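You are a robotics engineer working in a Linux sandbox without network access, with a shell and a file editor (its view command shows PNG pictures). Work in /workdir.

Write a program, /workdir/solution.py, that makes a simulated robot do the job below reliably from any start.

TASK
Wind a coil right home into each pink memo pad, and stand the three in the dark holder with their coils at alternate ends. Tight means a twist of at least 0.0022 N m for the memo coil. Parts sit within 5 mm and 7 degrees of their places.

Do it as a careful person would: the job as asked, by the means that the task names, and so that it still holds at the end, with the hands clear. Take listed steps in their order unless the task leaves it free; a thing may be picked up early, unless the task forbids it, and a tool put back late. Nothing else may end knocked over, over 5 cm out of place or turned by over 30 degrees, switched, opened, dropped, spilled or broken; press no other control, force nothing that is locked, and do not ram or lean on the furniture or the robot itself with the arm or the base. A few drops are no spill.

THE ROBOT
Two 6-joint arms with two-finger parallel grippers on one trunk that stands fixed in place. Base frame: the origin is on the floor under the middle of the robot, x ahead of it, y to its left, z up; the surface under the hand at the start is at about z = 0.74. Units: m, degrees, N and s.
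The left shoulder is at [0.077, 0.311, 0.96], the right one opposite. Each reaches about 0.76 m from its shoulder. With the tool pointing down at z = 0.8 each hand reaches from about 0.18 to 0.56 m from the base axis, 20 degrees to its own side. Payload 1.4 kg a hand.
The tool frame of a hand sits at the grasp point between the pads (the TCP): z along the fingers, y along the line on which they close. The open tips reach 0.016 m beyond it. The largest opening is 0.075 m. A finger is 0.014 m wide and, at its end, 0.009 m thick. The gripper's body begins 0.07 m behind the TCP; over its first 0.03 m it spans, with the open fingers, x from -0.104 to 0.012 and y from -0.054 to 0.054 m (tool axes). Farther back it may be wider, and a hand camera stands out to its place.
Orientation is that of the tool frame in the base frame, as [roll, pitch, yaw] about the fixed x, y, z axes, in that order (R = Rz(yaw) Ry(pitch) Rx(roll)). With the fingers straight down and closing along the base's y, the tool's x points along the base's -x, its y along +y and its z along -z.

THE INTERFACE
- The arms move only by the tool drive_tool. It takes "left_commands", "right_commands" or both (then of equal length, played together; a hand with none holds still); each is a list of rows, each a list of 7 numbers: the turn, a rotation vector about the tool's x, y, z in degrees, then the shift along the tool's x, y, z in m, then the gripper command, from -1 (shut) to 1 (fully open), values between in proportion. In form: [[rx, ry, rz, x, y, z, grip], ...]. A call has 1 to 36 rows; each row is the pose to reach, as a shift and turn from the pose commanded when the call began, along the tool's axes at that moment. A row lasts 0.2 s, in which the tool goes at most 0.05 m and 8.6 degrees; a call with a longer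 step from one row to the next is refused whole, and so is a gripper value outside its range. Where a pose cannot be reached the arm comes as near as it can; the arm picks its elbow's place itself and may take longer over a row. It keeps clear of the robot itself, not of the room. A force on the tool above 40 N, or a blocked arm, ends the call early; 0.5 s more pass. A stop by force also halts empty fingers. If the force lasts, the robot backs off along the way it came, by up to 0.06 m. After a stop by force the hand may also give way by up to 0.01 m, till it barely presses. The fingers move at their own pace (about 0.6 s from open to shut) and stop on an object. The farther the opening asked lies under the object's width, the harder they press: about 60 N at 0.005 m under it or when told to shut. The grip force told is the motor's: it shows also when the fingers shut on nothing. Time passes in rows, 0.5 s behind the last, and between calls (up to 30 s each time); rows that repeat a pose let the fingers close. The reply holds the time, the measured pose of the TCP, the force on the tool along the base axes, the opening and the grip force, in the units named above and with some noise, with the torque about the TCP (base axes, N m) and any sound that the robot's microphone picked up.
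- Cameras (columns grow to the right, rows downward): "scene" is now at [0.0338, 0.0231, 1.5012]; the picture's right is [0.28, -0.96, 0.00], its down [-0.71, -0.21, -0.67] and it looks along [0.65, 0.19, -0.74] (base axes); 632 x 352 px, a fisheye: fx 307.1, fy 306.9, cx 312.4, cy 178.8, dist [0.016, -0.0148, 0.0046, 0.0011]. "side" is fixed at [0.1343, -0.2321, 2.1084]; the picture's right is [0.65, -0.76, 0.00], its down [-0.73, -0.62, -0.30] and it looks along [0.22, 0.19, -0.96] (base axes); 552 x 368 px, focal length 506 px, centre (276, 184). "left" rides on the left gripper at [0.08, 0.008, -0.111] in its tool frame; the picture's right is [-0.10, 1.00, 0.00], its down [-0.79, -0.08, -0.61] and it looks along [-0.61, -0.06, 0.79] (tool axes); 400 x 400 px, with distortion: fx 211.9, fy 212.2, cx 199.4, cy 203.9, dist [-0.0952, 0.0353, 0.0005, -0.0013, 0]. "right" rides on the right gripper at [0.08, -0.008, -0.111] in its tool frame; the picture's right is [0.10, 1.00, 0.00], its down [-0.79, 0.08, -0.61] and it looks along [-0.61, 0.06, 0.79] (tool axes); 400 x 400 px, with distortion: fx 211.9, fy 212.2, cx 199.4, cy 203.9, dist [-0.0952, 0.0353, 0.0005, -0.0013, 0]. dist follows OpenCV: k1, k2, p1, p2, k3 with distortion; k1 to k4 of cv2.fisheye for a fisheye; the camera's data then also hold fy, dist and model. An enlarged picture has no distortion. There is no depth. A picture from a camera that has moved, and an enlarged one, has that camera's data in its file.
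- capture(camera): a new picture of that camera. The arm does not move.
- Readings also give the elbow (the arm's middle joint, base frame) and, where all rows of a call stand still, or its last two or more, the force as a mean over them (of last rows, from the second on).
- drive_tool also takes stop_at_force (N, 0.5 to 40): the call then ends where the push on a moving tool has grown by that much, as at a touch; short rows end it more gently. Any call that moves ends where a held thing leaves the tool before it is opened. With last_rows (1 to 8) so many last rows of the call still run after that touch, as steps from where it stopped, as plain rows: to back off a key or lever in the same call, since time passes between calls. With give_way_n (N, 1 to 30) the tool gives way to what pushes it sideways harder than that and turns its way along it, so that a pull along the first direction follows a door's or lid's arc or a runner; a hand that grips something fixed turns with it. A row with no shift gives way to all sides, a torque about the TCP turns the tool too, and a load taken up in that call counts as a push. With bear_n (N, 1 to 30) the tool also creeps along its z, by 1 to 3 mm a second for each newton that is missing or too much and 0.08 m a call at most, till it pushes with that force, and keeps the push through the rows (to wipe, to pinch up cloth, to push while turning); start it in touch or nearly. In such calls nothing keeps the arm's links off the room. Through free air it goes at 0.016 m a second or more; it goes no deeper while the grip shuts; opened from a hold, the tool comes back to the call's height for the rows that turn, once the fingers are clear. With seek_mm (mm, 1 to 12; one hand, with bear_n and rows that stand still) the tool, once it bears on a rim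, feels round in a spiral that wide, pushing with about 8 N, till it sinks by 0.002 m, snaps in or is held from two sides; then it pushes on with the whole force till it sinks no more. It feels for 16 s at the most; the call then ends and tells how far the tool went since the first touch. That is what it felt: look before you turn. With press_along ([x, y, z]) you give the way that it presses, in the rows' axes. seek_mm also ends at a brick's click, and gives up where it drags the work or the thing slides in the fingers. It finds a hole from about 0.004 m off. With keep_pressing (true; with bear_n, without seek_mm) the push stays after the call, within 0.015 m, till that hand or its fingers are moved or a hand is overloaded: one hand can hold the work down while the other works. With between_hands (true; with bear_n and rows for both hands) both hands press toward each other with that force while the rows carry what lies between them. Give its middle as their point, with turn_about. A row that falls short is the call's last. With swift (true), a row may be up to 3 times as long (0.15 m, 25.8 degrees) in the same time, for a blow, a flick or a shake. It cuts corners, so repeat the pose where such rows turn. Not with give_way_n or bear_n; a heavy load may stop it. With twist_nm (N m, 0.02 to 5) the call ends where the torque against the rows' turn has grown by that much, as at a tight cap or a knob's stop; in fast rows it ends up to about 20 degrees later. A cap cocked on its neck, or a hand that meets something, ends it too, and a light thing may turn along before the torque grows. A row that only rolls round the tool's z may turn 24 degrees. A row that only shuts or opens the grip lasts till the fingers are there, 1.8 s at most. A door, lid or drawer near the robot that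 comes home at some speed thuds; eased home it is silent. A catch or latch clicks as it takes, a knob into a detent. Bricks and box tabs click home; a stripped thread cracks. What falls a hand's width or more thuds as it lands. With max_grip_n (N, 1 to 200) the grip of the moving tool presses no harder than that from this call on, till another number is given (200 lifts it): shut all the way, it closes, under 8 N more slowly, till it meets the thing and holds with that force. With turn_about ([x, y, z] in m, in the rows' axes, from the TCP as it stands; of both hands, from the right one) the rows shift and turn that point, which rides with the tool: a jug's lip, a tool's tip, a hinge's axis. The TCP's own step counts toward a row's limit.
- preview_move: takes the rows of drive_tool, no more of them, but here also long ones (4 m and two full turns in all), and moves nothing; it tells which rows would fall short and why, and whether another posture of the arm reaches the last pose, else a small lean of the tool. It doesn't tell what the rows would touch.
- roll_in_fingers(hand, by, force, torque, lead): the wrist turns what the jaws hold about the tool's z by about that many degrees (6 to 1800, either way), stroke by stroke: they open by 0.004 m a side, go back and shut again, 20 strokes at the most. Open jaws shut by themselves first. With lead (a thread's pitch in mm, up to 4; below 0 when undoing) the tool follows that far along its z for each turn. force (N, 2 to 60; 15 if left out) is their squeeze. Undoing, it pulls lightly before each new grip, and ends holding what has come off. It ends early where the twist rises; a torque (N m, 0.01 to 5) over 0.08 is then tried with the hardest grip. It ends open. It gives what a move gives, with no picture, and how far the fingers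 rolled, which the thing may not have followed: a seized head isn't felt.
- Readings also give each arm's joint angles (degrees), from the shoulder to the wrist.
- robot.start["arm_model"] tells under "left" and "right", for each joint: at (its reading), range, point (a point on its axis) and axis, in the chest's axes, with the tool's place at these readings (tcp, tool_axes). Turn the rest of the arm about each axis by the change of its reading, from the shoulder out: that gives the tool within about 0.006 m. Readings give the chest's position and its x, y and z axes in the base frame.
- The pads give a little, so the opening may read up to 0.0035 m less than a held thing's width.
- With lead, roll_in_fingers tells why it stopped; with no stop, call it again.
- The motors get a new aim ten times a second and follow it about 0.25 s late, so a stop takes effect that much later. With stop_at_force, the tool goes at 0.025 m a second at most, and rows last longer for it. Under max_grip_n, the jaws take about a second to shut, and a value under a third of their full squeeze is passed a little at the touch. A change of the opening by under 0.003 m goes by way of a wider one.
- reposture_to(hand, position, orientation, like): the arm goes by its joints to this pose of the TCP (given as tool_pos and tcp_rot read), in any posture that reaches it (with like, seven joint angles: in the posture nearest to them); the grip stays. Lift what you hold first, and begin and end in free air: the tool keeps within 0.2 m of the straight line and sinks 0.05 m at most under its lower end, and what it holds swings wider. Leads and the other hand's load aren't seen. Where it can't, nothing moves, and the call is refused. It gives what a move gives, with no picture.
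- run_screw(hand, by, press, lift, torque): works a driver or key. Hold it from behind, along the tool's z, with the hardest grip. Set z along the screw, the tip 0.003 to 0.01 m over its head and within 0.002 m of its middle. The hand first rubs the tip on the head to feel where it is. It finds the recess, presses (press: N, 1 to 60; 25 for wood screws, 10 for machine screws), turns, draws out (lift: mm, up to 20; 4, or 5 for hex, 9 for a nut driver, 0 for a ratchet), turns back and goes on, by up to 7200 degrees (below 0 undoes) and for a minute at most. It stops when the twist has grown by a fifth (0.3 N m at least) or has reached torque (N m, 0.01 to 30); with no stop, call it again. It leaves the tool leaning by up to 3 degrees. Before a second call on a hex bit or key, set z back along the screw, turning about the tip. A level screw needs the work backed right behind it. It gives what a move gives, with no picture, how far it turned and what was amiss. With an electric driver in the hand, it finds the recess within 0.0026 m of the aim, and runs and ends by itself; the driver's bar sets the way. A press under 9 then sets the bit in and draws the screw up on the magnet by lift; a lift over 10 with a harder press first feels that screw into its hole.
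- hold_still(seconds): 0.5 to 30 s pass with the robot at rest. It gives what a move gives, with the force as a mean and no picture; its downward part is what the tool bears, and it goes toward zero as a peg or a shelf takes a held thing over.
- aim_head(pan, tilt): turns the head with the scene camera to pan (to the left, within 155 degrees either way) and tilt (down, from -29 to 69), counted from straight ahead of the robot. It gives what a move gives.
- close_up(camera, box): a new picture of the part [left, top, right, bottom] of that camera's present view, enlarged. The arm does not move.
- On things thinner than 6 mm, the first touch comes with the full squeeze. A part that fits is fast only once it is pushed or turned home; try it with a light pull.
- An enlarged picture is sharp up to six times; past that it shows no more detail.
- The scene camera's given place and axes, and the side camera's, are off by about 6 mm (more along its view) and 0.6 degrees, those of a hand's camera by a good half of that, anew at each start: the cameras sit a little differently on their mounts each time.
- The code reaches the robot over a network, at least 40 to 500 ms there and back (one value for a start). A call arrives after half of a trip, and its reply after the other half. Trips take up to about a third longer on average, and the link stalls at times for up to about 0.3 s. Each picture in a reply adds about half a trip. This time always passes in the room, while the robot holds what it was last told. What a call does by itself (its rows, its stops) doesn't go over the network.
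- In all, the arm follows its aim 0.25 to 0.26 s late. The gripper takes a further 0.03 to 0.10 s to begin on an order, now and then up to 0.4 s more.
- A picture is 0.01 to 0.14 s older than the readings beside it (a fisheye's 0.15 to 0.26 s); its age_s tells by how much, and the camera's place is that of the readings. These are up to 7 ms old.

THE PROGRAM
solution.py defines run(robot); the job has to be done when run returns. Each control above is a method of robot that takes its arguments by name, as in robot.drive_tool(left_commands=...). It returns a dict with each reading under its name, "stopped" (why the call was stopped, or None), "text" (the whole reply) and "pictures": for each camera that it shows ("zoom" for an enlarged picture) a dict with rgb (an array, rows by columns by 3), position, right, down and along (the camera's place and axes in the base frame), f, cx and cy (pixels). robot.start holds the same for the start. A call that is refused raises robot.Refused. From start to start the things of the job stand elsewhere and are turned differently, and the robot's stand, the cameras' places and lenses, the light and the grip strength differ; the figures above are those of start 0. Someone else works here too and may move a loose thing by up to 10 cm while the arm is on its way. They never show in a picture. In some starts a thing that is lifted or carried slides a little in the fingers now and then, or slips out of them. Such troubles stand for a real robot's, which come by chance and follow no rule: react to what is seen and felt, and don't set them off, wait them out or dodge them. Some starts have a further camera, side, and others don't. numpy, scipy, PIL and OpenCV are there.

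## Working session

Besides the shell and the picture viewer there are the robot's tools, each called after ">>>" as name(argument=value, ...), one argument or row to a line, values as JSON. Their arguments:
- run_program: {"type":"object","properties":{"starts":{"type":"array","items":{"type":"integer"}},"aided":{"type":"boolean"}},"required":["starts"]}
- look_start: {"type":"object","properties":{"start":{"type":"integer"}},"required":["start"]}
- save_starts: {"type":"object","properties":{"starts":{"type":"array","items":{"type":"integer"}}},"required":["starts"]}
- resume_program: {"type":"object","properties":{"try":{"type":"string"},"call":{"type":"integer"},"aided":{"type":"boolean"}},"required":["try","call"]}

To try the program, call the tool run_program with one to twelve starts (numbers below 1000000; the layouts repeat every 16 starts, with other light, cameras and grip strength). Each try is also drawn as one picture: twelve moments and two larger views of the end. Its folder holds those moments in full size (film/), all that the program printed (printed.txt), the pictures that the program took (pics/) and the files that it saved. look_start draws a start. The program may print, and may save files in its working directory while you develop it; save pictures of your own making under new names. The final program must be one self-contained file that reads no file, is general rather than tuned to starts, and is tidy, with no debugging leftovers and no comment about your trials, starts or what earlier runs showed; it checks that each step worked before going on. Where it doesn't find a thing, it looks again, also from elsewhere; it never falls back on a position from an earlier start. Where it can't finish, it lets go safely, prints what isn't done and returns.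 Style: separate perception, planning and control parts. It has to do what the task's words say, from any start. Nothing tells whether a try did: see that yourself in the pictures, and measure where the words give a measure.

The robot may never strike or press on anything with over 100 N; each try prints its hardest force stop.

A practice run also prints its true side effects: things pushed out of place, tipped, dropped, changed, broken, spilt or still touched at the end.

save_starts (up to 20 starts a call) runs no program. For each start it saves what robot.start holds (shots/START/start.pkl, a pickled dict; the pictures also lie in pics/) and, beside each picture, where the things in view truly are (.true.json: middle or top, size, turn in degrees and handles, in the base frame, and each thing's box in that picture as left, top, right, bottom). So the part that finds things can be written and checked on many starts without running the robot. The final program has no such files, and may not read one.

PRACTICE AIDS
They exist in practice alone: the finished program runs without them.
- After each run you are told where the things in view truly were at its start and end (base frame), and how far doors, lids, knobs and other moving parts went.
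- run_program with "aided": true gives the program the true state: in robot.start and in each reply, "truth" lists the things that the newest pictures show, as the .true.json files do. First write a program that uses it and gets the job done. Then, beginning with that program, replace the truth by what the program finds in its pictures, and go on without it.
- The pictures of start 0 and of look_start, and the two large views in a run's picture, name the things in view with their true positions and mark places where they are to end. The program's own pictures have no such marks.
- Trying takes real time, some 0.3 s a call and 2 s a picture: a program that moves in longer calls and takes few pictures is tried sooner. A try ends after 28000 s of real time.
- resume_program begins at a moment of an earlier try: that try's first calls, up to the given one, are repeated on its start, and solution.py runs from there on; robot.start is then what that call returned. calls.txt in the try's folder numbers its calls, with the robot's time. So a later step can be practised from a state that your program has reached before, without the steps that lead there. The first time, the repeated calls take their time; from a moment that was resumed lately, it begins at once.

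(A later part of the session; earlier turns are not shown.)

```bash
cd /workdir; wc -l src/*.py; cat build.sh dv.sh; cat src/p1_geometry.py
```

```text
   67 src/dev.py
    6 src/log0.py
  262 src/p1_geometry.py
  359 src/p2_perception.py
  290 src/p3_world.py
  131 src/p4_planning.py
  111 src/p5_control.py
  283 src/p6_job.py
 1509 total
#!/bin/bash
# usage: build.sh out [extra files]
cd /workdir; out=$1; shift
cat src/p[1-9]_*.py "$@" > $out
#!/bin/bash
# dv.sh [run call] : build the dev solution
cd /workdir; ./build.sh solution.py src/dev.py; cp solution.py prog.py
if [ -n "$1" ]; then echo "RESUME = ('$1', $2)" >> solution.py; fi
"""Wind a coil into each of three memo pads and stand the pads in the holder.

Parts: geometry, shapes of the things, perception, planning, control, the job.
Poses are 4 x 4 matrices. Lengths are metres; named angles are degrees.
"""
from collections import namedtuple
from itertools import product

import cv2
import numpy as np
from scipy.ndimage import map_coordinates
from scipy.spatial.transform import Rotation

MM = 1e-3
HANDS = ("left", "right")


class Trouble(Exception):
    """A step did not work out."""


# ---------------------------------------------------------------------------
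# Geometry
# ---------------------------------------------------------------------------

def frame(rotation=None, origin=(0, 0, 0)):
    pose = np.eye(4)
    pose[:3, 3] = origin
    if rotation is not None:
        pose[:3, :3] = rotation
    return pose


def shift(x=0.0, y=0.0, z=0.0):
    return frame(origin=(x, y, z))


def turn(axis, degrees):
    return frame(Rotation.from_euler(axis, degrees, degrees=True).as_matrix())


def inverse(pose):
    back = pose[:3, :3].T
    return frame(back, -back @ pose[:3, 3])


def carry(pose, points):
    return np.asarray(points, float) @ pose[:3, :3].T + pose[:3, 3]


def nudge(vector):
    """The pose of a rotation vector (radians) followed by a shift."""
    return frame(cv2.Rodrigues(np.array(vector[:3], float))[0], vector[3:6])


def difference(goal, pose):
    """Rotation vector (radians) and shift from pose to goal, in the base axes."""
    spin = Rotation.from_matrix(goal[:3, :3] @ pose[:3, :3].T).as_rotvec()
    return np.r_[spin, goal[:3, 3] - pose[:3, 3]]


def displaced(pose, vector):
    """The pose after a turn about its own origin and a shift, in the base axes."""
    return frame(nudge(vector)[:3, :3] @ pose[:3, :3], pose[:3, 3] + vector[3:6])


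def apart(a, b):
    """Distance and angle between two poses."""
    step = difference(a, b)
    return np.linalg.norm(step[3:]), np.degrees(np.linalg.norm(step[:3]))


def from_axes(axes, origin):
    u, _, v = np.linalg.svd(np.array(axes, float).T)
    return frame(u @ v, origin)


def swung(a, b):
    """The smallest turn that takes one unit vector to another."""
    axis = np.cross(a, b)
    return nudge([*axis * np.arctan2(np.linalg.norm(axis), np.dot(a, b)) / max(np.linalg.norm(axis), 1e-12), 0, 0, 0])


def upright(origin, yaw=0.0):
    return shift(*origin) @ turn("z", yaw)


def heading(pose):
    return np.degrees(np.arctan2(pose[1, 0], pose[0, 0]))


def tilt(pose):
    return np.degrees(np.arccos(np.clip(pose[2, 2], -1, 1)))


def wrap(degrees):
    return (degrees + 180.0) % 360.0 - 180.0


def spread(degrees, metres):
    """Standard deviations of a pose: three of the turn, three of the shift."""
    return np.r_[np.radians(np.broadcast_to(degrees, 3)), np.broadcast_to(metres, 3)]


class Chain:
    """Kinematics of one arm, in radians of its six moving joints."""

    JOINTS = [0, 1, 3, 4, 5, 6]

    def __init__(self, start, hand):
        model = start["arm_model"][hand]
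        chest = from_axes(start["chest axes"], start["chest position"])
        axes = np.array(model["axis"], float)[self.JOINTS] @ chest[:3, :3].T
        self.axes = axes / np.linalg.norm(axes, axis=1)[:, None]
        self.points = carry(chest, model["point"])[self.JOINTS]
        self.home = np.radians(model["at"])[self.JOINTS]
        self.limits = np.radians(model["range"])[self.JOINTS]
        self.home_tool = chest @ from_axes(model["tool_axes"], model["tcp"])

    def _links(self, joints):
        links = [np.eye(4)]
        for axis, point, angle in zip(self.axes, self.points, joints - self.home):
            rotation = cv2.Rodrigues(axis * angle)[0]
            links.append(links[-1] @ frame(rotation, point - rotation @ point))
        return np.array(links)

    def tool(self, joints):
        return self._links(joints)[-1] @ self.home_tool

    def solve(self, goal, joints):
        """The joints that put the tool at goal, or None if there are none near."""
        for _ in range(30):
            links = self._links(joints)
            tool = links[-1] @ self.home_tool
            error = difference(goal, tool)
            if abs(error).max() < 1e-5:
                return joints
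            axes = np.einsum("nij,nj->ni", links[:-1, :3, :3], self.axes)
            points = np.einsum("nij,nj->ni", links[:-1, :3, :3], self.points) + links[:-1, :3, 3]
            slope = np.c_[axes, np.cross(axes, tool[:3, 3] - points)].T
            step = np.linalg.solve(slope.T @ slope + 1e-6 * np.eye(6), slope.T @ error)
            joints = joints + step * min(1.0, 0.4 / abs(step).max())
        return None

    def margin(self, joints):
        """Degrees from the nearest joint limit."""
        return np.degrees(np.minimum(joints - self.limits[:, 0], self.limits[:, 1] - joints).min())


# ---------------------------------------------------------------------------
# Shapes of the things
# ---------------------------------------------------------------------------

CLOTH, WOOD, DARK_WOOD, PINK, PAPER, STEEL, HIDDEN = range(7)
COLOURS = np.array([[105, 135, 165], [175, 130, 85], [105, 65, 45], [205, 28, 108],
                    [215, 212, 228], [180, 180, 190], [0, 0, 0]], float)

TABLE_HEIGHT = 0.74
PINCH = 8 * MM
PLATE = 12.2 * MM
WALL_HEIGHT = 20 * MM
SCREW_RADIUS, SCREW_HEIGHT = 3.7 * MM, 0.65 * MM
PAD_LENGTH, PAD_THICKNESS, PAD_HEIGHT = 90 * MM, 8.1 * MM, 58 * MM
COIL_RADIUS, COIL_PITCH, COIL_TURNS, WIRE = 6.47 * MM, 7.5 * MM, 10, 1.4 * MM
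COIL_LENGTH = COIL_PITCH * COIL_TURNS

# Frames: a fixture's is at the middle of its plate's top, a pad's at the middle
# of its foot with the holes towards -x, a coil's at its foot with the wire's end at +y.
RACK_SLOTS = [shift(y=y * MM) for y in (-55, 0, 55)]
HOLDER_SLOTS = [shift(y=-34 * MM), turn("z", 180), shift(y=34 * MM)]
PEGS = [shift(x=x * MM, z=0.6 * MM) for x in (-50, 0, 50)]
THREAD = shift(x=-44 * MM)
COIL_SEATED, COIL_HOME = 55.8 * MM, 2.6 * MM


class Shape:
    """Boxes (low corner, high corner, materials across x, y and z) and screw heads, in mm."""

    def __init__(self, boxes, screws=()):
        corners = np.array([box[:2] for box in boxes], float) * MM
        self.low, self.high = corners.min(axis=1), corners.max(axis=1)
        self.materials = np.array([np.broadcast_to(box[2], 3) for box in boxes])
        self.screws = np.array(screws, float).reshape(-1, 2) * MM
        self.points, self.tangents = self._outline()

    def _outline(self):
        points, tangents = [np.zeros((0, 3))], [np.zeros((0, 3))]
        for low, high, materials in zip(self.low, self.high, self.materials):
            if materials[0] == HIDDEN:
                continue
            for axis, first, second in product(range(3), (low, high), (low, high)):
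                length = high[axis] - low[axis]
                count = max(4, round(length / (4 * MM)))
                end = min(2 * MM, length / 3)
                edge = np.zeros((count, 3))
                edge[:, axis] = np.linspace(low[axis] + end, high[axis] - end, count)
                edge[:, axis - 1], edge[:, axis - 2] = first[axis - 1], second[axis - 2]
                points.append(edge)
                tangents.append(np.tile(np.eye(3)[axis], (count, 1)))
        angles = np.arange(12) * np.pi / 6
        ring = np.c_[np.cos(angles), np.sin(angles), np.zeros(12)]
        for x, y in self.screws:
            points.append(SCREW_RADIUS * ring + (x, y, SCREW_HEIGHT))
            tangents.append(np.roll(ring, -3, axis=0))
        return np.vstack(points), np.vstack(tangents)

    def cast(self, origin, rays):
        """How far along each ray the shape is met (inf if not), and its material there."""
        rays = np.where(abs(rays) < 1e-9, 1e-9, rays)
        a, b = (self.low - origin) / rays[:, None], (self.high - origin) / rays[:, None]
        near = np.minimum(a, b)
        enter = near.max(axis=2)
        enter[(enter > np.maximum(a, b).min(axis=2)) | (enter < 0)] = np.inf
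        rows, box = np.arange(len(rays)), enter.argmin(axis=1)
        depth, material = enter[rows, box], self.materials[box, near[rows, box].argmax(axis=1)]
        level = (SCREW_HEIGHT - origin[2]) / rays[:, 2]
        for screw in self.screws:
            off = np.linalg.norm(origin[:2] + level[:, None] * rays[:, :2] - screw, axis=1)
            hit = (off < SCREW_RADIUS) & (level > 0) & (level < depth)
            depth[hit], material[hit] = level[hit], STEEL
        return depth, material


def slotted_plate(half_x, half_y, screw, slots, material):
    thickness, height = PLATE / MM, WALL_HEIGHT / MM
    boxes = [((-half_x, -half_y, -thickness), (half_x, half_y, 0), material),
             ((-half_x - 0.2, -36, -thickness), (-half_x, 36, 0), HIDDEN)]
    walls = [((-28.2, 4.8, 0), (49.8, 8.8, height)), ((-28.2, -4.8, 0), (49.8, -8.8, height)),
             ((45.8, -4.8, 0), (49.8, 4.8, height))]
    for slot, wall in product(slots, walls):
        boxes.append((*carry(slot, np.array(wall) * MM) / MM, material))
    return Shape(boxes, [(a * screw[0], b * screw[1]) for a, b in product((-1, 1), repeat=2)])


def gripper_shape(gap):
    """A rough outline of the fingers and the gripper's body, in the tool frame."""
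    boxes = [((-106, -62, -100), (14, 62, -62), HIDDEN)]
    inner = gap / 2 / MM
    for side, (front, back, width, thickness) in product(
            (-1, 1), ((16, 6, 12, 5), (6, -10, 28, 10), (-10, -30, 44, 18), (-30, -70, 75, 32))):
        boxes.append(((-width, side * inner, back), (7, side * (inner + thickness), front), HIDDEN))
    return Shape(boxes)


def helix(turns):
    """Points on the middle of the wire, that many turns from its lower end."""
    angle = 2 * np.pi * turns
    return np.c_[-COIL_RADIUS * np.sin(angle), COIL_RADIUS * np.cos(angle), COIL_PITCH * turns]


def screwed(degrees):
    """The motion of a coil along its own helix; clockwise from above takes it down."""
    return turn("z", degrees) @ shift(z=degrees / 360 * COIL_PITCH)


FIXTURES = {
    "rack": slotted_plate(69.5, 94.1, (61, 86.5), RACK_SLOTS, WOOD),
    "holder": slotted_plate(69.3, 62.8, (60.7, 55.2), HOLDER_SLOTS, DARK_WOOD),
    "board": Shape([((-79.3, -24.8, -PLATE / MM), (79.3, 24.8, 0), WOOD)], [(-70.8, 0), (70.8, 0)]),
}
PAD = Shape([(np.array([-PAD_LENGTH / 2, -PAD_THICKNESS / 2, 0]) / MM,
              np.array([PAD_LENGTH / 2, PAD_THICKNESS / 2, PAD_HEIGHT]) / MM, (PAPER, PINK, PAPER))])
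```

```bash
cd /workdir; cat src/p2_perception.py
```

```text
# ---------------------------------------------------------------------------
# Perception: pictures
# ---------------------------------------------------------------------------

def chroma(rgb):
    """Colour without brightness: red against blue, and purple against green."""
    share = (rgb + 6.0) / (rgb + 6.0).sum(axis=-1, keepdims=True)
    return np.stack([share[..., 0] - share[..., 2],
                     (share[..., 0] + share[..., 2]) / 2 - share[..., 1]], axis=-1)


TONES = chroma(COLOURS)


def picture_pose(picture):
    return from_axes([picture[axis] for axis in ("right", "down", "along")], picture["position"])


class View:
    """A picture and its lens. Points and rays are in the frame of the camera."""

    def __init__(self, picture, camera_pose):
        self.rgb = np.asarray(picture["rgb"], np.float32)
        self.size = np.array(self.rgb.shape[1::-1])
        self.axes = camera_pose[:3, :3].T @ picture_pose(picture)[:3, :3]
        self.focal = np.array([picture["f"], picture.get("fy", picture["f"])])
        self.centre = np.array([picture["cx"], picture["cy"]]) - 0.5
        self.lens, self.dist = picture.get("model"), picture.get("dist")

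    def _distort(self, flat):
        square = (flat ** 2).sum(axis=-1, keepdims=True)
        if self.lens == "fisheye":
            radius = np.sqrt(square) + 1e-12
            angle = np.arctan(radius)
            return flat * angle / radius * np.polyval([*self.dist[::-1], 1.0], angle ** 2)
        if self.lens is not None:
            k1, k2, p1, p2, k3 = self.dist
            skew = 2 * (flat @ [p2, p1])[..., None] * flat + square * [p2, p1]
            return flat * np.polyval([k3, k2, k1, 1.0], square) + skew
        return flat

    def pixels(self, points):
        points = points @ self.axes
        flat = np.clip(points[..., :2] / np.maximum(points[..., 2:], 1e-3), -4, 4)
        return self._distort(flat) * self.focal + self.centre

    def rays(self, pixels):
        seen = (np.asarray(pixels, float) - self.centre) / self.focal
        flat = seen.copy()
        for _ in range(25 if self.lens else 0):
            flat = np.clip(flat + seen - self._distort(flat), -4, 4)
        return np.concatenate([flat, np.ones_like(flat[..., :1])], axis=-1) @ self.axes.T

    def shows(self, points, border=5):
        pixels = self.pixels(points)
        return (points[..., 2] > 0.03) & ((pixels > border) & (pixels < self.size - 1 - border)).all(axis=-1)

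    def across(self, points, tangents):
        """Pixels of points on a curve, the curve's normals there, and its foreshortening."""
        pixels = self.pixels(points)
        along = self.pixels(points + 0.1 * MM * tangents) - pixels
        length = np.maximum(np.linalg.norm(along, axis=1), 1e-9)
        return (pixels, np.c_[-along[:, 1], along[:, 0]] / length[:, None],
                length * points[:, 2] / (0.1 * MM * self.focal[0]))


def sample(image, pixels):
    """An image's values between its pixels."""
    if image.ndim == 3:
        return np.stack([sample(image[..., k], pixels) for k in range(image.shape[2])], axis=-1)
    return map_coordinates(image, [pixels[..., 1], pixels[..., 0]], order=1, mode="nearest")


def nearest(image, pixels):
    spot = np.clip(np.rint(pixels).astype(int), 0, np.array(image.shape[1::-1]) - 1)
    return image[spot[..., 1], spot[..., 0]]


def cast(scene, rays):
    """Depth and material along rays from the camera; scene maps names to (shape, pose)."""
    depth, material = np.full(len(rays), np.inf), np.full(len(rays), CLOTH)
    for shape, pose in scene.values():
        met, made_of = shape.cast(inverse(pose)[:3, 3], rays @ pose[:3, :3])
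        material = np.where(met < depth, made_of, material)
        depth = np.minimum(met, depth)
    return depth, material


Edges = namedtuple("Edges", "points pixels normals before after")


class Marks(namedtuple("Marks", "view name points normals found sought")):
    """Points of a thing's outline, and where across the outline a picture shows them."""

    def errors(self, pose):
        """The misses, in units of what may be expected of a true mark."""
        points = carry(pose, self.points)
        noise = np.hypot(0.4, 0.15 * MM * self.view.focal[0] / np.maximum(points[:, 2], 0.05))
        return ((self.view.pixels(points) - self.found) * self.normals).sum(axis=1) / noise


def expected_edges(view, scene, name, side=2.0):
    """The parts of a thing's outline that should show between two different colours."""
    shape, pose = scene[name]
    points = carry(pose, shape.points)
    pixels, normals, length = view.across(points, shape.tangents @ pose[:3, :3].T)
    keep = np.flatnonzero(view.shows(points) & (length > 0.2))
    keep = keep[cast(scene, points[keep])[0] > 0.995]
    far_a, a, b, far_b = (cast(scene, view.rays(pixels[keep] + step * normals[keep]))[1]
                          for step in (-side, -0.3, 0.3, side))
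    clear = (far_a == a) & (far_b == b) & (a != HIDDEN) & (b != HIDDEN)
    clear &= np.linalg.norm(TONES[a] - TONES[b], axis=1) > 0.1
    keep = keep[clear]
    return Edges(shape.points[keep], pixels[keep], normals[keep], a[clear], b[clear])


def find_edges(view, scene, name, reach):
    """Look across each expected edge, up to reach pixels, for its change of colour."""
    edges = expected_edges(view, scene, name)
    steps = np.arange(-reach - 3, reach + 3.01, 0.5)
    profile = sample(view.rgb, edges.pixels[:, None] + steps[:, None] * edges.normals[:, None])
    tone, before, after = chroma(profile), TONES[edges.before, None], TONES[edges.after, None]
    level = (tone * (after - before)).sum(axis=2) / ((after - before) ** 2).sum(axis=2)
    rise, steep = level[:, 8:] - level[:, :-8], level[:, 5:-3] - level[:, 3:-5]
    miss = np.linalg.norm(tone[:, :-8] - before, axis=2) + np.linalg.norm(tone[:, 8:] - after, axis=2)
    score = np.minimum(rise, 1) + steep - 1.5 * miss - 0.2 * (steps[4:-4] / reach) ** 2
    rows, best = np.arange(len(score)), score[:, 2:-2].argmax(axis=1) + 2
    good = (rise[rows, best] > 0.4) & (miss[rows, best] < 0.3)
    offset = steps[best + 4]
    for _ in range(2):
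        middle = np.clip(np.rint((offset - steps[0]) * 2).astype(int), 4, len(steps) - 5)
        window = profile[rows[:, None], middle[:, None] + np.arange(-4, 5)]
        change = window[:, -1:] - window[:, :1]
        part = ((window - window[:, :1]) * change).sum(axis=2) / np.maximum((change ** 2).sum(axis=2), 1)
        below = (part[:, 1:-1] < 0.5).sum(axis=1)
        low, high = part[rows, below], part[rows, below + 1]
        offset = steps[middle] + (below - 4 + np.clip((0.5 - low) / np.maximum(high - low, 1e-3), 0, 1)) / 2
    good &= np.linalg.norm(change[:, 0], axis=1) > 20
    found = edges.pixels + offset[:, None] * edges.normals
    return Marks(view, name, edges.points[good], edges.normals[good], found[good], len(good))


def best_turn(view, scene, names, reach):
    """The turn of the camera, up to reach radians, that best lays the outlines on the picture."""
    edges = Edges(*map(np.concatenate, zip(*(expected_edges(view, scene, name, 3.0) for name in names))))
    if len(edges.points) == 0:
        return np.eye(4)
    tone = chroma(cv2.GaussianBlur(view.rgb, (0, 0), 1.0))
    likeness = np.exp(-((tone[:, :, None] - TONES) ** 2).sum(axis=-1) / (2 * 0.09 ** 2))
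    every = slice(None, None, max(1, len(edges.points) // 150))
    sides = [(view.rays(edges.pixels + step * edges.normals)[every], material[every])
             for step, material in ((-3, edges.before), (3, edges.after))]
    angles = np.arange(-reach, reach, 2.0 / view.focal[0])
    turns = Rotation.from_rotvec(list(product(angles, angles, (-reach / 3, 0, reach / 3)))).as_matrix()
    score = 1.0
    for rays, material in sides:
        spot = np.clip(np.rint(view.pixels(rays @ turns)).astype(int), 0, view.size - 1)
        score = score * likeness[spot[..., 1], spot[..., 0], material]
    return frame(turns[score.mean(axis=1).argmax()])


Fit = namedtuple("Fit", "values information agreeing sought")


def adjust(find, poses_of, mean, information, values, reaches):
    """Robust least squares between a prior and the marks that find() gives at ever smaller reach."""
    for reach in reaches:
        marks = find(values, reach)

        def errors(trial):
            poses = poses_of(trial)
            return np.concatenate([group.errors(poses[group.name]) for group in marks])

        misses = errors(values)
        slope = np.stack([(errors(values + 1e-6 * unit) - misses) / 1e-6
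                          for unit in np.eye(len(values))], axis=1)
        share = min(1.0, 60 / max(len(misses), 1))
        for step in range(7):
            weights = share / (1 + (misses / max(1.5, 2.5 * reach * 0.6 ** step)) ** 2) ** 2
            total = information + slope.T @ (slope * weights[:, None])
            values = values - np.linalg.solve(total, slope.T @ (weights * misses) + information @ (values - mean))
            misses = errors(values)
    poses = poses_of(values)
    agreeing = [(abs(group.errors(poses[group.name])) < 2.5).sum() for group in marks]
    return Fit(values, total, np.array(agreeing), np.array([group.sought for group in marks]))


# ---------------------------------------------------------------------------
# Perception: pads and coils
# ---------------------------------------------------------------------------

def paper_lines():
    """Points and tangents along the middle of a pad's four narrow faces."""
    half, corners = PAD_LENGTH / 2, [(-1, 0), (-1, 1), (1, 1), (1, 0), (-1, 0)]
    points, tangents = [], []
    for (x0, z0), (x1, z1) in zip(corners, corners[1:]):
        start, way = np.array([x0 * half, 0, z0 * PAD_HEIGHT]), np.array([(x1 - x0) * half, 0, (z1 - z0) * PAD_HEIGHT])
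        length = np.linalg.norm(way)
        for along in np.arange(2 * MM, length - MM, 1.5 * MM):
            points.append(start + way * along / length)
            tangents.append(way / length)
    return np.array(points), np.array(tangents)


PAPER_LINES = paper_lines()


def find_paper(view, scene, name, reach):
    """Look across a pad's narrow faces, up to reach pixels, for the middle of the white band."""
    pose = scene[name][1]
    points = carry(pose, PAPER_LINES[0])
    _, normals, length = view.across(points, PAPER_LINES[1] @ pose[:3, :3].T)
    sides = [points + sign * 0.4 * PAD_THICKNESS * pose[:3, 1] for sign in (-1, 1)]
    width = abs(((view.pixels(sides[0]) - view.pixels(sides[1])) * normals).sum(axis=1)) / 0.8
    keep = np.flatnonzero(view.shows(points) & (length > 0.25) & (width > 5) & (cast(scene, points)[0] > 0.998))
    points, normals, width = points[keep], normals[keep], width[keep]
    offsets = np.linspace(-reach, reach, 4 * reach + 1) * PAD_THICKNESS / width[:, None]
    lightness = np.log(view.rgb[..., 1] + 10)

    def level(aside):
        return sample(lightness, view.pixels(points[:, None] + (offsets + aside)[..., None] * pose[:3, 1]))

    span = PAD_THICKNESS * np.maximum(0.05, 0.9 / width)[:, None]
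    falls = np.array([level(sign * (PAD_THICKNESS / 2 - span)) - level(sign * (PAD_THICKNESS / 2 + span))
                      for sign in (-1, 1)])
    score = np.sqrt(np.maximum(falls, 0).prod(axis=0))
    rows, best = np.arange(len(score)), score.argmax(axis=1)
    weights = np.maximum(score - 0.6 * score[rows, best, None], 0) * (abs(np.arange(score.shape[1]) - best[:, None]) < 6)
    good = (falls[:, rows, best].min(axis=0) > 0.15) & (best > 0) & (best < 4 * reach)
    middle = (weights * offsets).sum(axis=1) / np.maximum(weights.sum(axis=1), 1e-9)
    found = view.pixels(points + middle[:, None] * pose[:3, 1])
    return Marks(view, name, PAPER_LINES[0][keep][good], normals[good], found[good], len(good))


class WireImage:
    """How much each pixel of a view looks like dark wire at a given distance."""

    STEPS = 36

    def __init__(self, view, scene, distance):
        self.view, self.scene = view, scene
        self.width = WIRE * view.focal[0] / distance
        size = 2 * int(1.5 * self.width + 0.5) + 1
        self.bright = cv2.GaussianBlur(view.rgb.max(axis=2), (0, 0), 0.6)
        self.ground = cv2.morphologyEx(self.bright, cv2.MORPH_CLOSE,
                                       cv2.getStructuringElement(cv2.MORPH_ELLIPSE, (size, size)))
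        dark = np.clip((self.ground - self.bright) / (self.ground + 10) / 0.45, 0, 1)
        self.dark = cv2.GaussianBlur(dark, (0, 0), 0.3 * self.width)

    def _unhidden(self, points):
        return self.view.shows(points) & (cast(self.scene, points)[0] > 0.995)

    def _plain(self, points):
        """Where wire would show: unhidden, and before something lighter than itself."""
        pixels, unhidden = self.view.pixels(points), self._unhidden(points)
        if not unhidden.any():
            return unhidden
        wire = np.percentile(nearest(self.bright, pixels[unhidden]), 35)
        return unhidden & (nearest(self.ground, pixels) > 1.5 * wire + 15)

    def _crossings(self, pixels, turns):
        close = np.linalg.norm(pixels[:, None] - pixels, axis=2) < 1.1 * self.width
        return close & (abs(turns[:, None] - turns) > 0.25)

    def best_shift(self, pose, reach):
        """The pose within reach of the given one whose helix covers the most wire, and its score."""
        points = carry(pose, helix(np.arange(0, COIL_TURNS, 1 / 17)))
        points = points[self._unhidden(points)]
        if len(points) < 20:
            return 0.0, pose
        sideways = np.arange(-reach, reach + 1e-6, 0.75 * MM)
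        shifts = np.array(list(product(sideways, sideways, np.arange(-5, 5) * COIL_PITCH / 10))) @ pose[:3, :3].T
        score = nearest(self.dark, self.view.pixels(points + shifts[:, None])).mean(axis=1)
        return score.max(), shift(*shifts[score.argmax()]) @ pose

    def find_wire(self, pose, reach):
        """Look across the helix, where it does not cross itself, for the middle of the wire."""
        turns = np.arange(0.1, COIL_TURNS - 0.1, 1 / self.STEPS)
        points = carry(pose, helix(turns))
        tangents = carry(pose, helix(turns + 1e-3)) - points
        pixels, normals, _ = self.view.across(points, tangents / np.linalg.norm(tangents, axis=1)[:, None])
        keep = self._plain(points) & ~self._crossings(pixels, turns).any(axis=1)
        pixels, normals = pixels[keep], normals[keep]
        steps = np.linspace(-1, 1, 21) * reach * self.width / 4
        profile = sample(self.dark, pixels[:, None] + steps[:, None] * normals[:, None])
        rows, best = np.arange(len(profile)), profile[:, 1:-1].argmax(axis=1) + 1
        left, peak, right = (profile[rows, best + k] for k in (-1, 0, 1))
        good = (peak > 0.4) & (peak >= left) & (peak >= right)
        offset = steps[best] + (steps[1] - steps[0]) * (right - left) / np.maximum(4 * peak - 2 * (left + right), 1e-6)
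        found = pixels + offset[:, None] * normals
        return Marks(self.view, "coil", helix(turns[keep][good]), normals[good], found[good], len(good))

    def best_ends(self, pose):
        """Screw the pose along its helix until the ends match; also tells how plainly they do."""
        spare, length = 3 * self.STEPS, COIL_TURNS * self.STEPS
        turns = np.arange(-spare, length + spare) / self.STEPS
        points = carry(pose, helix(turns))
        pixels, outward = self.view.pixels(points), abs(turns - COIL_TURNS / 2)
        covered = (self._crossings(pixels, turns) & (outward < outward[:, None])).any(axis=1)
        evidence = np.clip((sample(self.dark, pixels) - 0.4) / 0.25, -1, 1) * (self._plain(points) & ~covered)
        score = np.convolve(evidence, np.ones(length), "valid")
        degrees = np.arange(-spare, spare + 1) * 360 / self.STEPS
        best = (score - abs(degrees) / 90).argmax()
        return pose @ screwed(degrees[best]), score[best] - score[abs(degrees - degrees[best]) >= 50].max()


Coil = namedtuple("Coil", "pose ends_seen")


def fit_coil(view, scene, guesses, reach=4.5 * MM):
    """A coil's pose in the camera's frame, or None if the picture shows none near a guess."""
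    middle = shift(z=COIL_LENGTH / 2)
    image = WireImage(view, scene, (guesses[0] @ middle)[2, 3])
    pose = max((image.best_shift(guess, reach) for guess in guesses), key=lambda pair: pair[0])[1]
    for reaches in ((4, 4, 3), (3, 2)):
        def poses_of(values, pivot=pose @ middle):
            return {"coil": pivot @ nudge(values) @ inverse(middle)}

        fit = adjust(lambda values, span: [image.find_wire(poses_of(values)["coil"], span)], poses_of,
                     np.zeros(6), np.diag(spread((4, 4, 0.5), 3 * MM) ** -2), np.zeros(6), reaches)
        pose, plainness = image.best_ends(poses_of(fit.values)["coil"])
    LOG("   coil", fit.agreeing, fit.sought, round(plainness, 1))
    return Coil(pose, plainness > 1.0) if fit.agreeing[0] > max(25, 0.6 * fit.sought[0]) else None


def fit_pad(views, scene, guesses, pivot, doubt, bound=None):
    """A pad's pose in the camera's frame, or None if the pictures show none near the guesses.

    The doubt is that of a turn about a pivot in the pad, and of a shift, in the pad's axes.
    If the pad has a coil in it, bound is the coil's pose in the pad. The first guess is favoured.
    """
    if bound is not None:
        image = WireImage(views[-1], scene, (guesses[0] @ bound @ shift(z=COIL_LENGTH / 2))[2, 3])

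    def fit_from(guess):
        def poses_of(values):
            pose = guess @ shift(*pivot) @ nudge(values) @ inverse(shift(*pivot))
            return {"pad": pose} if bound is None else {"pad": pose, "coil": pose @ bound}

        def find(values, reach):
            poses = poses_of(values)
            staged = {**scene, "pad": (PAD, poses["pad"])}
            view = views[0] if reach > 5 else views[-1]
            marks = [find_edges(view, staged, "pad", reach), find_paper(view, staged, "pad", reach)]
            if bound is not None:
                image.scene = staged
                marks.append(image.find_wire(poses["coil"], min(reach, 4)))
            return marks

        fit = adjust(find, poses_of, np.zeros(6), np.diag(doubt ** -2), np.zeros(6), (8, 6, 5, 3, 2))
        missing_wire = (fit.sought - fit.agreeing)[2:].sum()
        LOG("      fit", fit.agreeing, fit.sought, STEP(inverse(guesses[0]) @ poses_of(fit.values)["pad"], np.eye(4)))
        if fit.agreeing.sum() < max(15, 0.25 * fit.sought.sum()):
            return -np.inf, None
        return fit.agreeing.sum() - 2 * missing_wire + 4 * (guess is guesses[0]), poses_of(fit.values)["pad"]

    return max(map(fit_from, guesses), key=lambda pair: pair[0])[1]
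```

```bash
cd /workdir; cat src/p3_world.py
```

```text
# ---------------------------------------------------------------------------
# Perception: the bench
# ---------------------------------------------------------------------------

CELL = 4 * MM
PLAN_X, PLAN_Y = np.arange(0.1, 0.9, CELL), np.arange(-0.7, 0.7, CELL)


def plan_view(view, camera, height):
    """The picture as seen from above on a level plane, and the cells that it covers."""
    grid = np.stack(np.broadcast_arrays(PLAN_X[:, None], PLAN_Y, height), axis=-1)
    points = carry(inverse(camera), grid)
    return sample(view.rgb, view.pixels(points)), view.shows(points, 1)


def find_plates(view, camera):
    """Rough places of the three wooden plates on the cloth, by name; those not seen are left out."""
    rgb, covered = plan_view(view, camera, TABLE_HEIGHT + PLATE)
    tone = chroma(rgb)
    warm = (covered & (tone[..., 0] > 0.06)).astype(np.float32)
    not_cloth = (~covered | (tone[..., 0] > 0.03)).astype(np.float32)
    pink = (covered & (tone[..., 1] > 0.1)).astype(np.float32)
    offsets = np.stack(np.meshgrid(*[np.arange(-40, 41) * CELL] * 2, [0.0], indexing="ij"), axis=-1)[:, :, 0]
    found = {}
    for name, shape in FIXTURES.items():
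        best = 0.45
        for yaw in range(-44, 45, 4):
            outside = (abs(carry(turn("z", -yaw), offsets)) - shape.high[0])[..., :2].max(axis=-1)
            plate, ring = outside < 0, (outside > 10 * MM) & (outside < 30 * MM)
            pads = np.minimum(cv2.filter2D(pink, -1, plate / plate.sum()) / 0.01, 1)
            score = (cv2.filter2D(warm, -1, plate / plate.sum()) - 1.5 * cv2.filter2D(not_cloth, -1, ring / ring.sum())
                     - 0.3 * (1 - pads if name == "rack" else pads))
            row, column = np.unravel_index(score.argmax(), score.shape)
            if score[row, column] > best:
                best, found[name] = score[row, column], (PLAN_X[row], PLAN_Y[column], np.radians(yaw))
        LOG("   plate", name, best, np.array(found.get(name, ())))
    return found


ArmState = namedtuple("ArmState", "tool joints gap")
Sight = namedtuple("Sight", "camera pose views")


def read_arm(reply, hand):
    rotation = Rotation.from_euler("xyz", reply[f"{hand}_tcp_rot"], degrees=True).as_matrix()
    return ArmState(frame(rotation, reply[f"{hand}_tool_pos"]),
                    np.radians(reply[f"{hand}_joint angles"])[Chain.JOINTS], reply[f"{hand}_finger_gap"])


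class World:
    """Where everything is.

    One Kalman filter holds the places of the fixtures together with how far the joints and
    cameras are off their readings. Each loose thing is held relative to what bears it.
    """

    DOUBTS = {
        "left joints": spread(2.0, np.radians(2.0)), "right joints": spread(2.0, np.radians(2.0)),
        "left": spread(0.3, 2.5 * MM), "right": spread(0.3, 2.5 * MM), "scene": spread(0.5, 4 * MM),
        "play": np.radians([0.15, 0.1, 0.1, 0.1, 0.15, 0.2]), "table": np.array([4 * MM]),
        **{name: np.array([12 * MM, 12 * MM, np.radians(3)]) for name in FIXTURES},
    }

    def __init__(self, start):
        self.chains = {hand: Chain(start, hand) for hand in HANDS}
        self.note(start)
        self.mounts = {hand: inverse(self.arms[hand].tool) @ picture_pose(start["pictures"][hand])
                       for hand in HANDS}
        ends = np.cumsum([len(doubt) for doubt in self.DOUBTS.values()])
        self.part = {name: slice(end - len(doubt), end) for (name, doubt), end in zip(self.DOUBTS.items(), ends)}
        self.values = np.zeros(ends[-1])
        self.covariance = np.diag(np.concatenate(list(self.DOUBTS.values())) ** 2)
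        self.things = {}
        self.playing = None
        self.postures = {hand: self.arms[hand].joints for hand in HANDS}

    def note(self, reply):
        self.arms = {hand: read_arm(reply, hand) for hand in HANDS}

    def _reset(self, name, values=0.0):
        part = self.part[name]
        self.values[part] = values
        self.covariance[part, :] = self.covariance[:, part] = 0.0
        self.covariance[part, part] = np.diag(self.DOUBTS[name] ** 2)

    def set_out(self, plates):
        """Begin with the plates as roughly found, the pads in the rack and the coils on their pegs."""
        for name, place in plates.items():
            self._reset(name, place)
        for number, (slot, peg) in enumerate(zip(RACK_SLOTS, PEGS), 1):
            self.things[f"pad {number}"] = ("rack", slot)
            self.things[f"coil {number}"] = ("board", peg)

    def joint_errors(self, hand, values=None):
        values = self.values if values is None else values
        return values[self.part[f"{hand} joints"]] + values[self.part["play"]] * (hand == self.playing)

    def pose(self, name, values=None):
        values = self.values if values is None else values
        if name in self.things:
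            bearer, relative = self.things[name]
            return self.pose(bearer, values) @ relative
        if name in HANDS:
            chain, arm = self.chains[name], self.arms[name]
            return (chain.tool(arm.joints + self.joint_errors(name, values))
                    @ inverse(chain.tool(arm.joints)) @ arm.tool)
        table = shift(z=TABLE_HEIGHT + values[self.part["table"]][0])
        if name == "table":
            return table
        x, y, yaw = values[self.part[name]]
        return table @ nudge((0, 0, yaw, x, y, PLATE))

    def bearer(self, name):
        return self.things[name][0]

    def put(self, name, bearer, pose=None):
        pose = self.pose(name) if pose is None else pose
        self.things[name] = (bearer, inverse(self.pose(bearer)) @ pose)

    def camera(self, sight, values=None):
        values = self.values if values is None else values
        seat = self.pose(sight.camera, values) @ self.mounts[sight.camera] if sight.camera in HANDS else sight.pose
        return seat @ nudge(values[self.part[sight.camera]])

    def scene(self, sight, values=None, without=None):
        """The solid things, posed in the frame of the sight's camera."""
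        shapes = {**FIXTURES, **{hand: gripper_shape(self.arms[hand].gap) for hand in HANDS},
                  **{name: PAD for name in self.things if name.startswith("pad")}}
        back = inverse(self.camera(sight, values))
        return {name: (shape, back @ self.pose(name, values)) for name, shape in shapes.items() if name != without}

    def _gain(self, measure, noise):
        """Kalman gain and slope for a small vector that depends on the state."""
        now = measure(self.values)
        slope = np.stack([(measure(self.values + 1e-6 * unit) - now) / 1e-6
                          for unit in np.eye(len(self.values))], axis=1)
        expected = slope @ self.covariance @ slope.T + noise ** 2 * np.eye(len(now))
        return self.covariance @ slope.T @ np.linalg.inv(expected), slope

    def begin_sight(self, camera, pose):
        """A new picture: the joints' play is unknown again, and their sag may have changed."""
        self._reset("play")
        self.playing = camera
        if camera in HANDS:
            self.arms[camera] = self.arms[camera]._replace(tool=pose @ inverse(self.mounts[camera]))
            moved = np.linalg.norm((self.arms[camera].joints - self.postures[camera])[:4])
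            self.postures[camera] = self.arms[camera].joints
            self.loosen(camera, np.hypot(0.03, 0.2 * moved))

    def loosen(self, hand, degrees):
        part = self.part[f"{hand} joints"]
        self.covariance[part, part] += np.eye(6) * np.radians(degrees) ** 2

    def observe(self, sight, search=0.0):
        """Learn from the outlines of the fixtures. With search, the camera may be so many radians off."""
        values = self.values
        if search:
            goal = self.camera(sight) @ best_turn(sight.views[0], self.scene(sight), FIXTURES, search)
            gain, _ = self._gain(lambda trial: difference(self.camera(sight, trial), goal), 1e-4)
            values = values - gain @ difference(self.camera(sight), goal)

        def find(trial, reach):
            scene = self.scene(sight, trial)
            return [find_edges(view, scene, name, reach)
                    for view in (sight.views[:1] if reach > 3 else sight.views) for name in FIXTURES]

        def poses_of(trial):
            back = inverse(self.camera(sight, trial))
            return {name: back @ self.pose(name, trial) for name in FIXTURES}

        fit = adjust(find, poses_of, self.values, np.linalg.inv(self.covariance), values,
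                     (10, 7, 5, 3, 2) if search else (5, 3, 2))
        LOG("   observe", sight.camera, fit.agreeing.sum(), fit.sought.sum(), STEP(self.camera(sight, fit.values), self.camera(sight)))
        if fit.agreeing.sum() < max(25, 0.45 * fit.sought.sum()):
            return False
        self.values, self.covariance = fit.values, np.linalg.inv(fit.information)
        return True

    def centre_on(self, hand, point):
        """Learn from a point that is known to lie midway between the shut fingers."""
        part = self.part[hand]
        seen = inverse(self.pose(hand) @ self.mounts[hand] @ nudge(self.values[part]))
        held = {name: seen @ self.pose(name) for name in self.things if self.bearer(name) == hand}

        def aside(values):
            return carry(self.mounts[hand] @ nudge(values[part]) @ seen, point)[1:2]

        LOG("   centre_on", hand, aside(self.values) * 1e3)
        gain, slope = self._gain(aside, 0.3 * MM)
        self.values = self.values - gain @ aside(self.values)
        self.covariance = self.covariance - gain @ slope @ self.covariance
        for name, pose in held.items():
            self.things[name] = (hand, self.mounts[hand] @ nudge(self.values[part]) @ pose)


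class Eyes:
    """Takes pictures and brings the world up to date with them."""

    def __init__(self, robot, world):
        self.robot, self.world = robot, world

    def capture(self, camera, points=None):
        """A whole picture and, given points, an enlarged one around them."""
        picture = self.robot.capture(camera=camera)["pictures"][camera]
        pose = picture_pose(picture)
        self.world.begin_sight(camera, pose)
        sight = Sight(camera, pose, [View(picture, pose)])
        if points is not None:
            self.enlarge(sight, points)
        return sight

    def enlarge(self, sight, points):
        whole = sight.views[0]
        pixels = whole.pixels(carry(inverse(self.world.camera(sight)), points))
        half = np.clip(np.ptp(pixels, axis=0).max() / 2 + 3, 20, whole.size.min() / 2 - 1)
        middle = np.clip((pixels.min(axis=0) + pixels.max(axis=0)) / 2, half, whole.size - half)
        box = [int(value) for value in np.r_[middle - half, middle + half]]
        sight.views.append(View(self.robot.close_up(camera=sight.camera, box=box)["pictures"]["zoom"], sight.pose))

    def look(self, hand, points):
        """A picture by a hand's camera, enlarged around some points, from which the hand's place is learnt."""
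        sight = self.capture(hand, points)
        if not self.world.observe(sight):
            covariance = self.world.covariance.copy()
            self.world.loosen(hand, 0.7)
            if self.world.observe(sight, search=0.07):
                self.enlarge(sight, points)
            else:
                self.world.covariance = covariance
        return sight

    def survey(self):
        """Find the three fixtures with the head's camera."""
        sight = self.capture("scene")
        plates = find_plates(sight.views[0], sight.pose)
        if len(plates) < len(FIXTURES):
            return False
        self.world.set_out(plates)
        for name in FIXTURES:
            self.enlarge(sight, self.around(name, 15 * MM))
        return self.world.observe(sight, search=0.02)

    def around(self, name, margin=5 * MM):
        """The corners of a box round a thing."""
        if name.startswith("coil"):
            low, high = np.array([-COIL_RADIUS, -COIL_RADIUS, 0]), np.array([COIL_RADIUS, COIL_RADIUS, COIL_LENGTH])
        else:
            shape = FIXTURES.get(name, PAD)
            low, high = shape.low[0], shape.high[0]
        return carry(self.world.pose(name), list(product(*zip(low - margin, high + margin))))

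    def _expect_pad(self, name):
        """Where a pad should be on what bears it: the pose, the pivot of its freedom, and the doubt."""
        bearer, relative = self.world.things[name]
        base = self.world.pose(bearer)
        if bearer in HANDS:
            pinch = carry(inverse(relative), (0, 0, PINCH)) * (1, 0, 1)
            square = shift(z=PINCH) @ swung(relative[:3, 1], (0, np.sign(relative[1, 1]), 0)) @ frame(relative[:3, :3])
            return base @ square @ shift(*-pinch), pinch, spread((1, 0.6, 1), (1.5 * MM, 1.5 * MM, 2 * MM))
        level = base @ upright((*relative[:2, 3], 0), heading(relative))
        if bearer == "table":
            return level, np.zeros(3), spread((0.7, 0.5, 5), (6 * MM, 6 * MM, 1.5 * MM))
        return level, np.zeros(3), spread((1.5, 0.3, 1), (3 * MM, 1.5 * MM, 0.2 * MM))

    def see_pad(self, sight, name, coil=None):
        """Measure a pad near where it is thought to be, together with the coil in it if one is named."""
        guess, pivot, doubt = self._expect_pad(name)
        back, scene = inverse(self.world.camera(sight)), self.world.scene(sight, without=name)
        bound = None if coil is None else self.world.things[coil][1]
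        slides = [(0, 0)]
        if coil is not None:
            slides = product((0, 3, -3), (0, -3.75, -7.5, -11, 3.75) if self.world.bearer(name) in HANDS else (0,))
        guesses = [back @ guess @ shift(x=x * MM, z=z * MM) for x, z in slides]
        pose = fit_pad(sight.views, scene, guesses, pivot, doubt, bound)
        if pose is not None:
            LOG("   see", name, STEP(inverse(back) @ pose, self.world.pose(name)))
            self.world.put(name, self.world.bearer(name), inverse(back) @ pose)
        return pose is not None

    def see_coil(self, sight, name, guesses=None):
        """Measure a coil near where it is thought to be."""
        camera = self.world.camera(sight)
        guesses = [inverse(camera) @ pose for pose in guesses or [self.world.pose(name)]]
        coil = fit_coil(sight.views[-1], self.world.scene(sight), guesses)
        if coil is not None:
            LOG("   see", name, STEP(camera @ coil.pose, self.world.pose(name)))
            self.world.put(name, self.world.bearer(name), camera @ coil.pose)
        return coil
```

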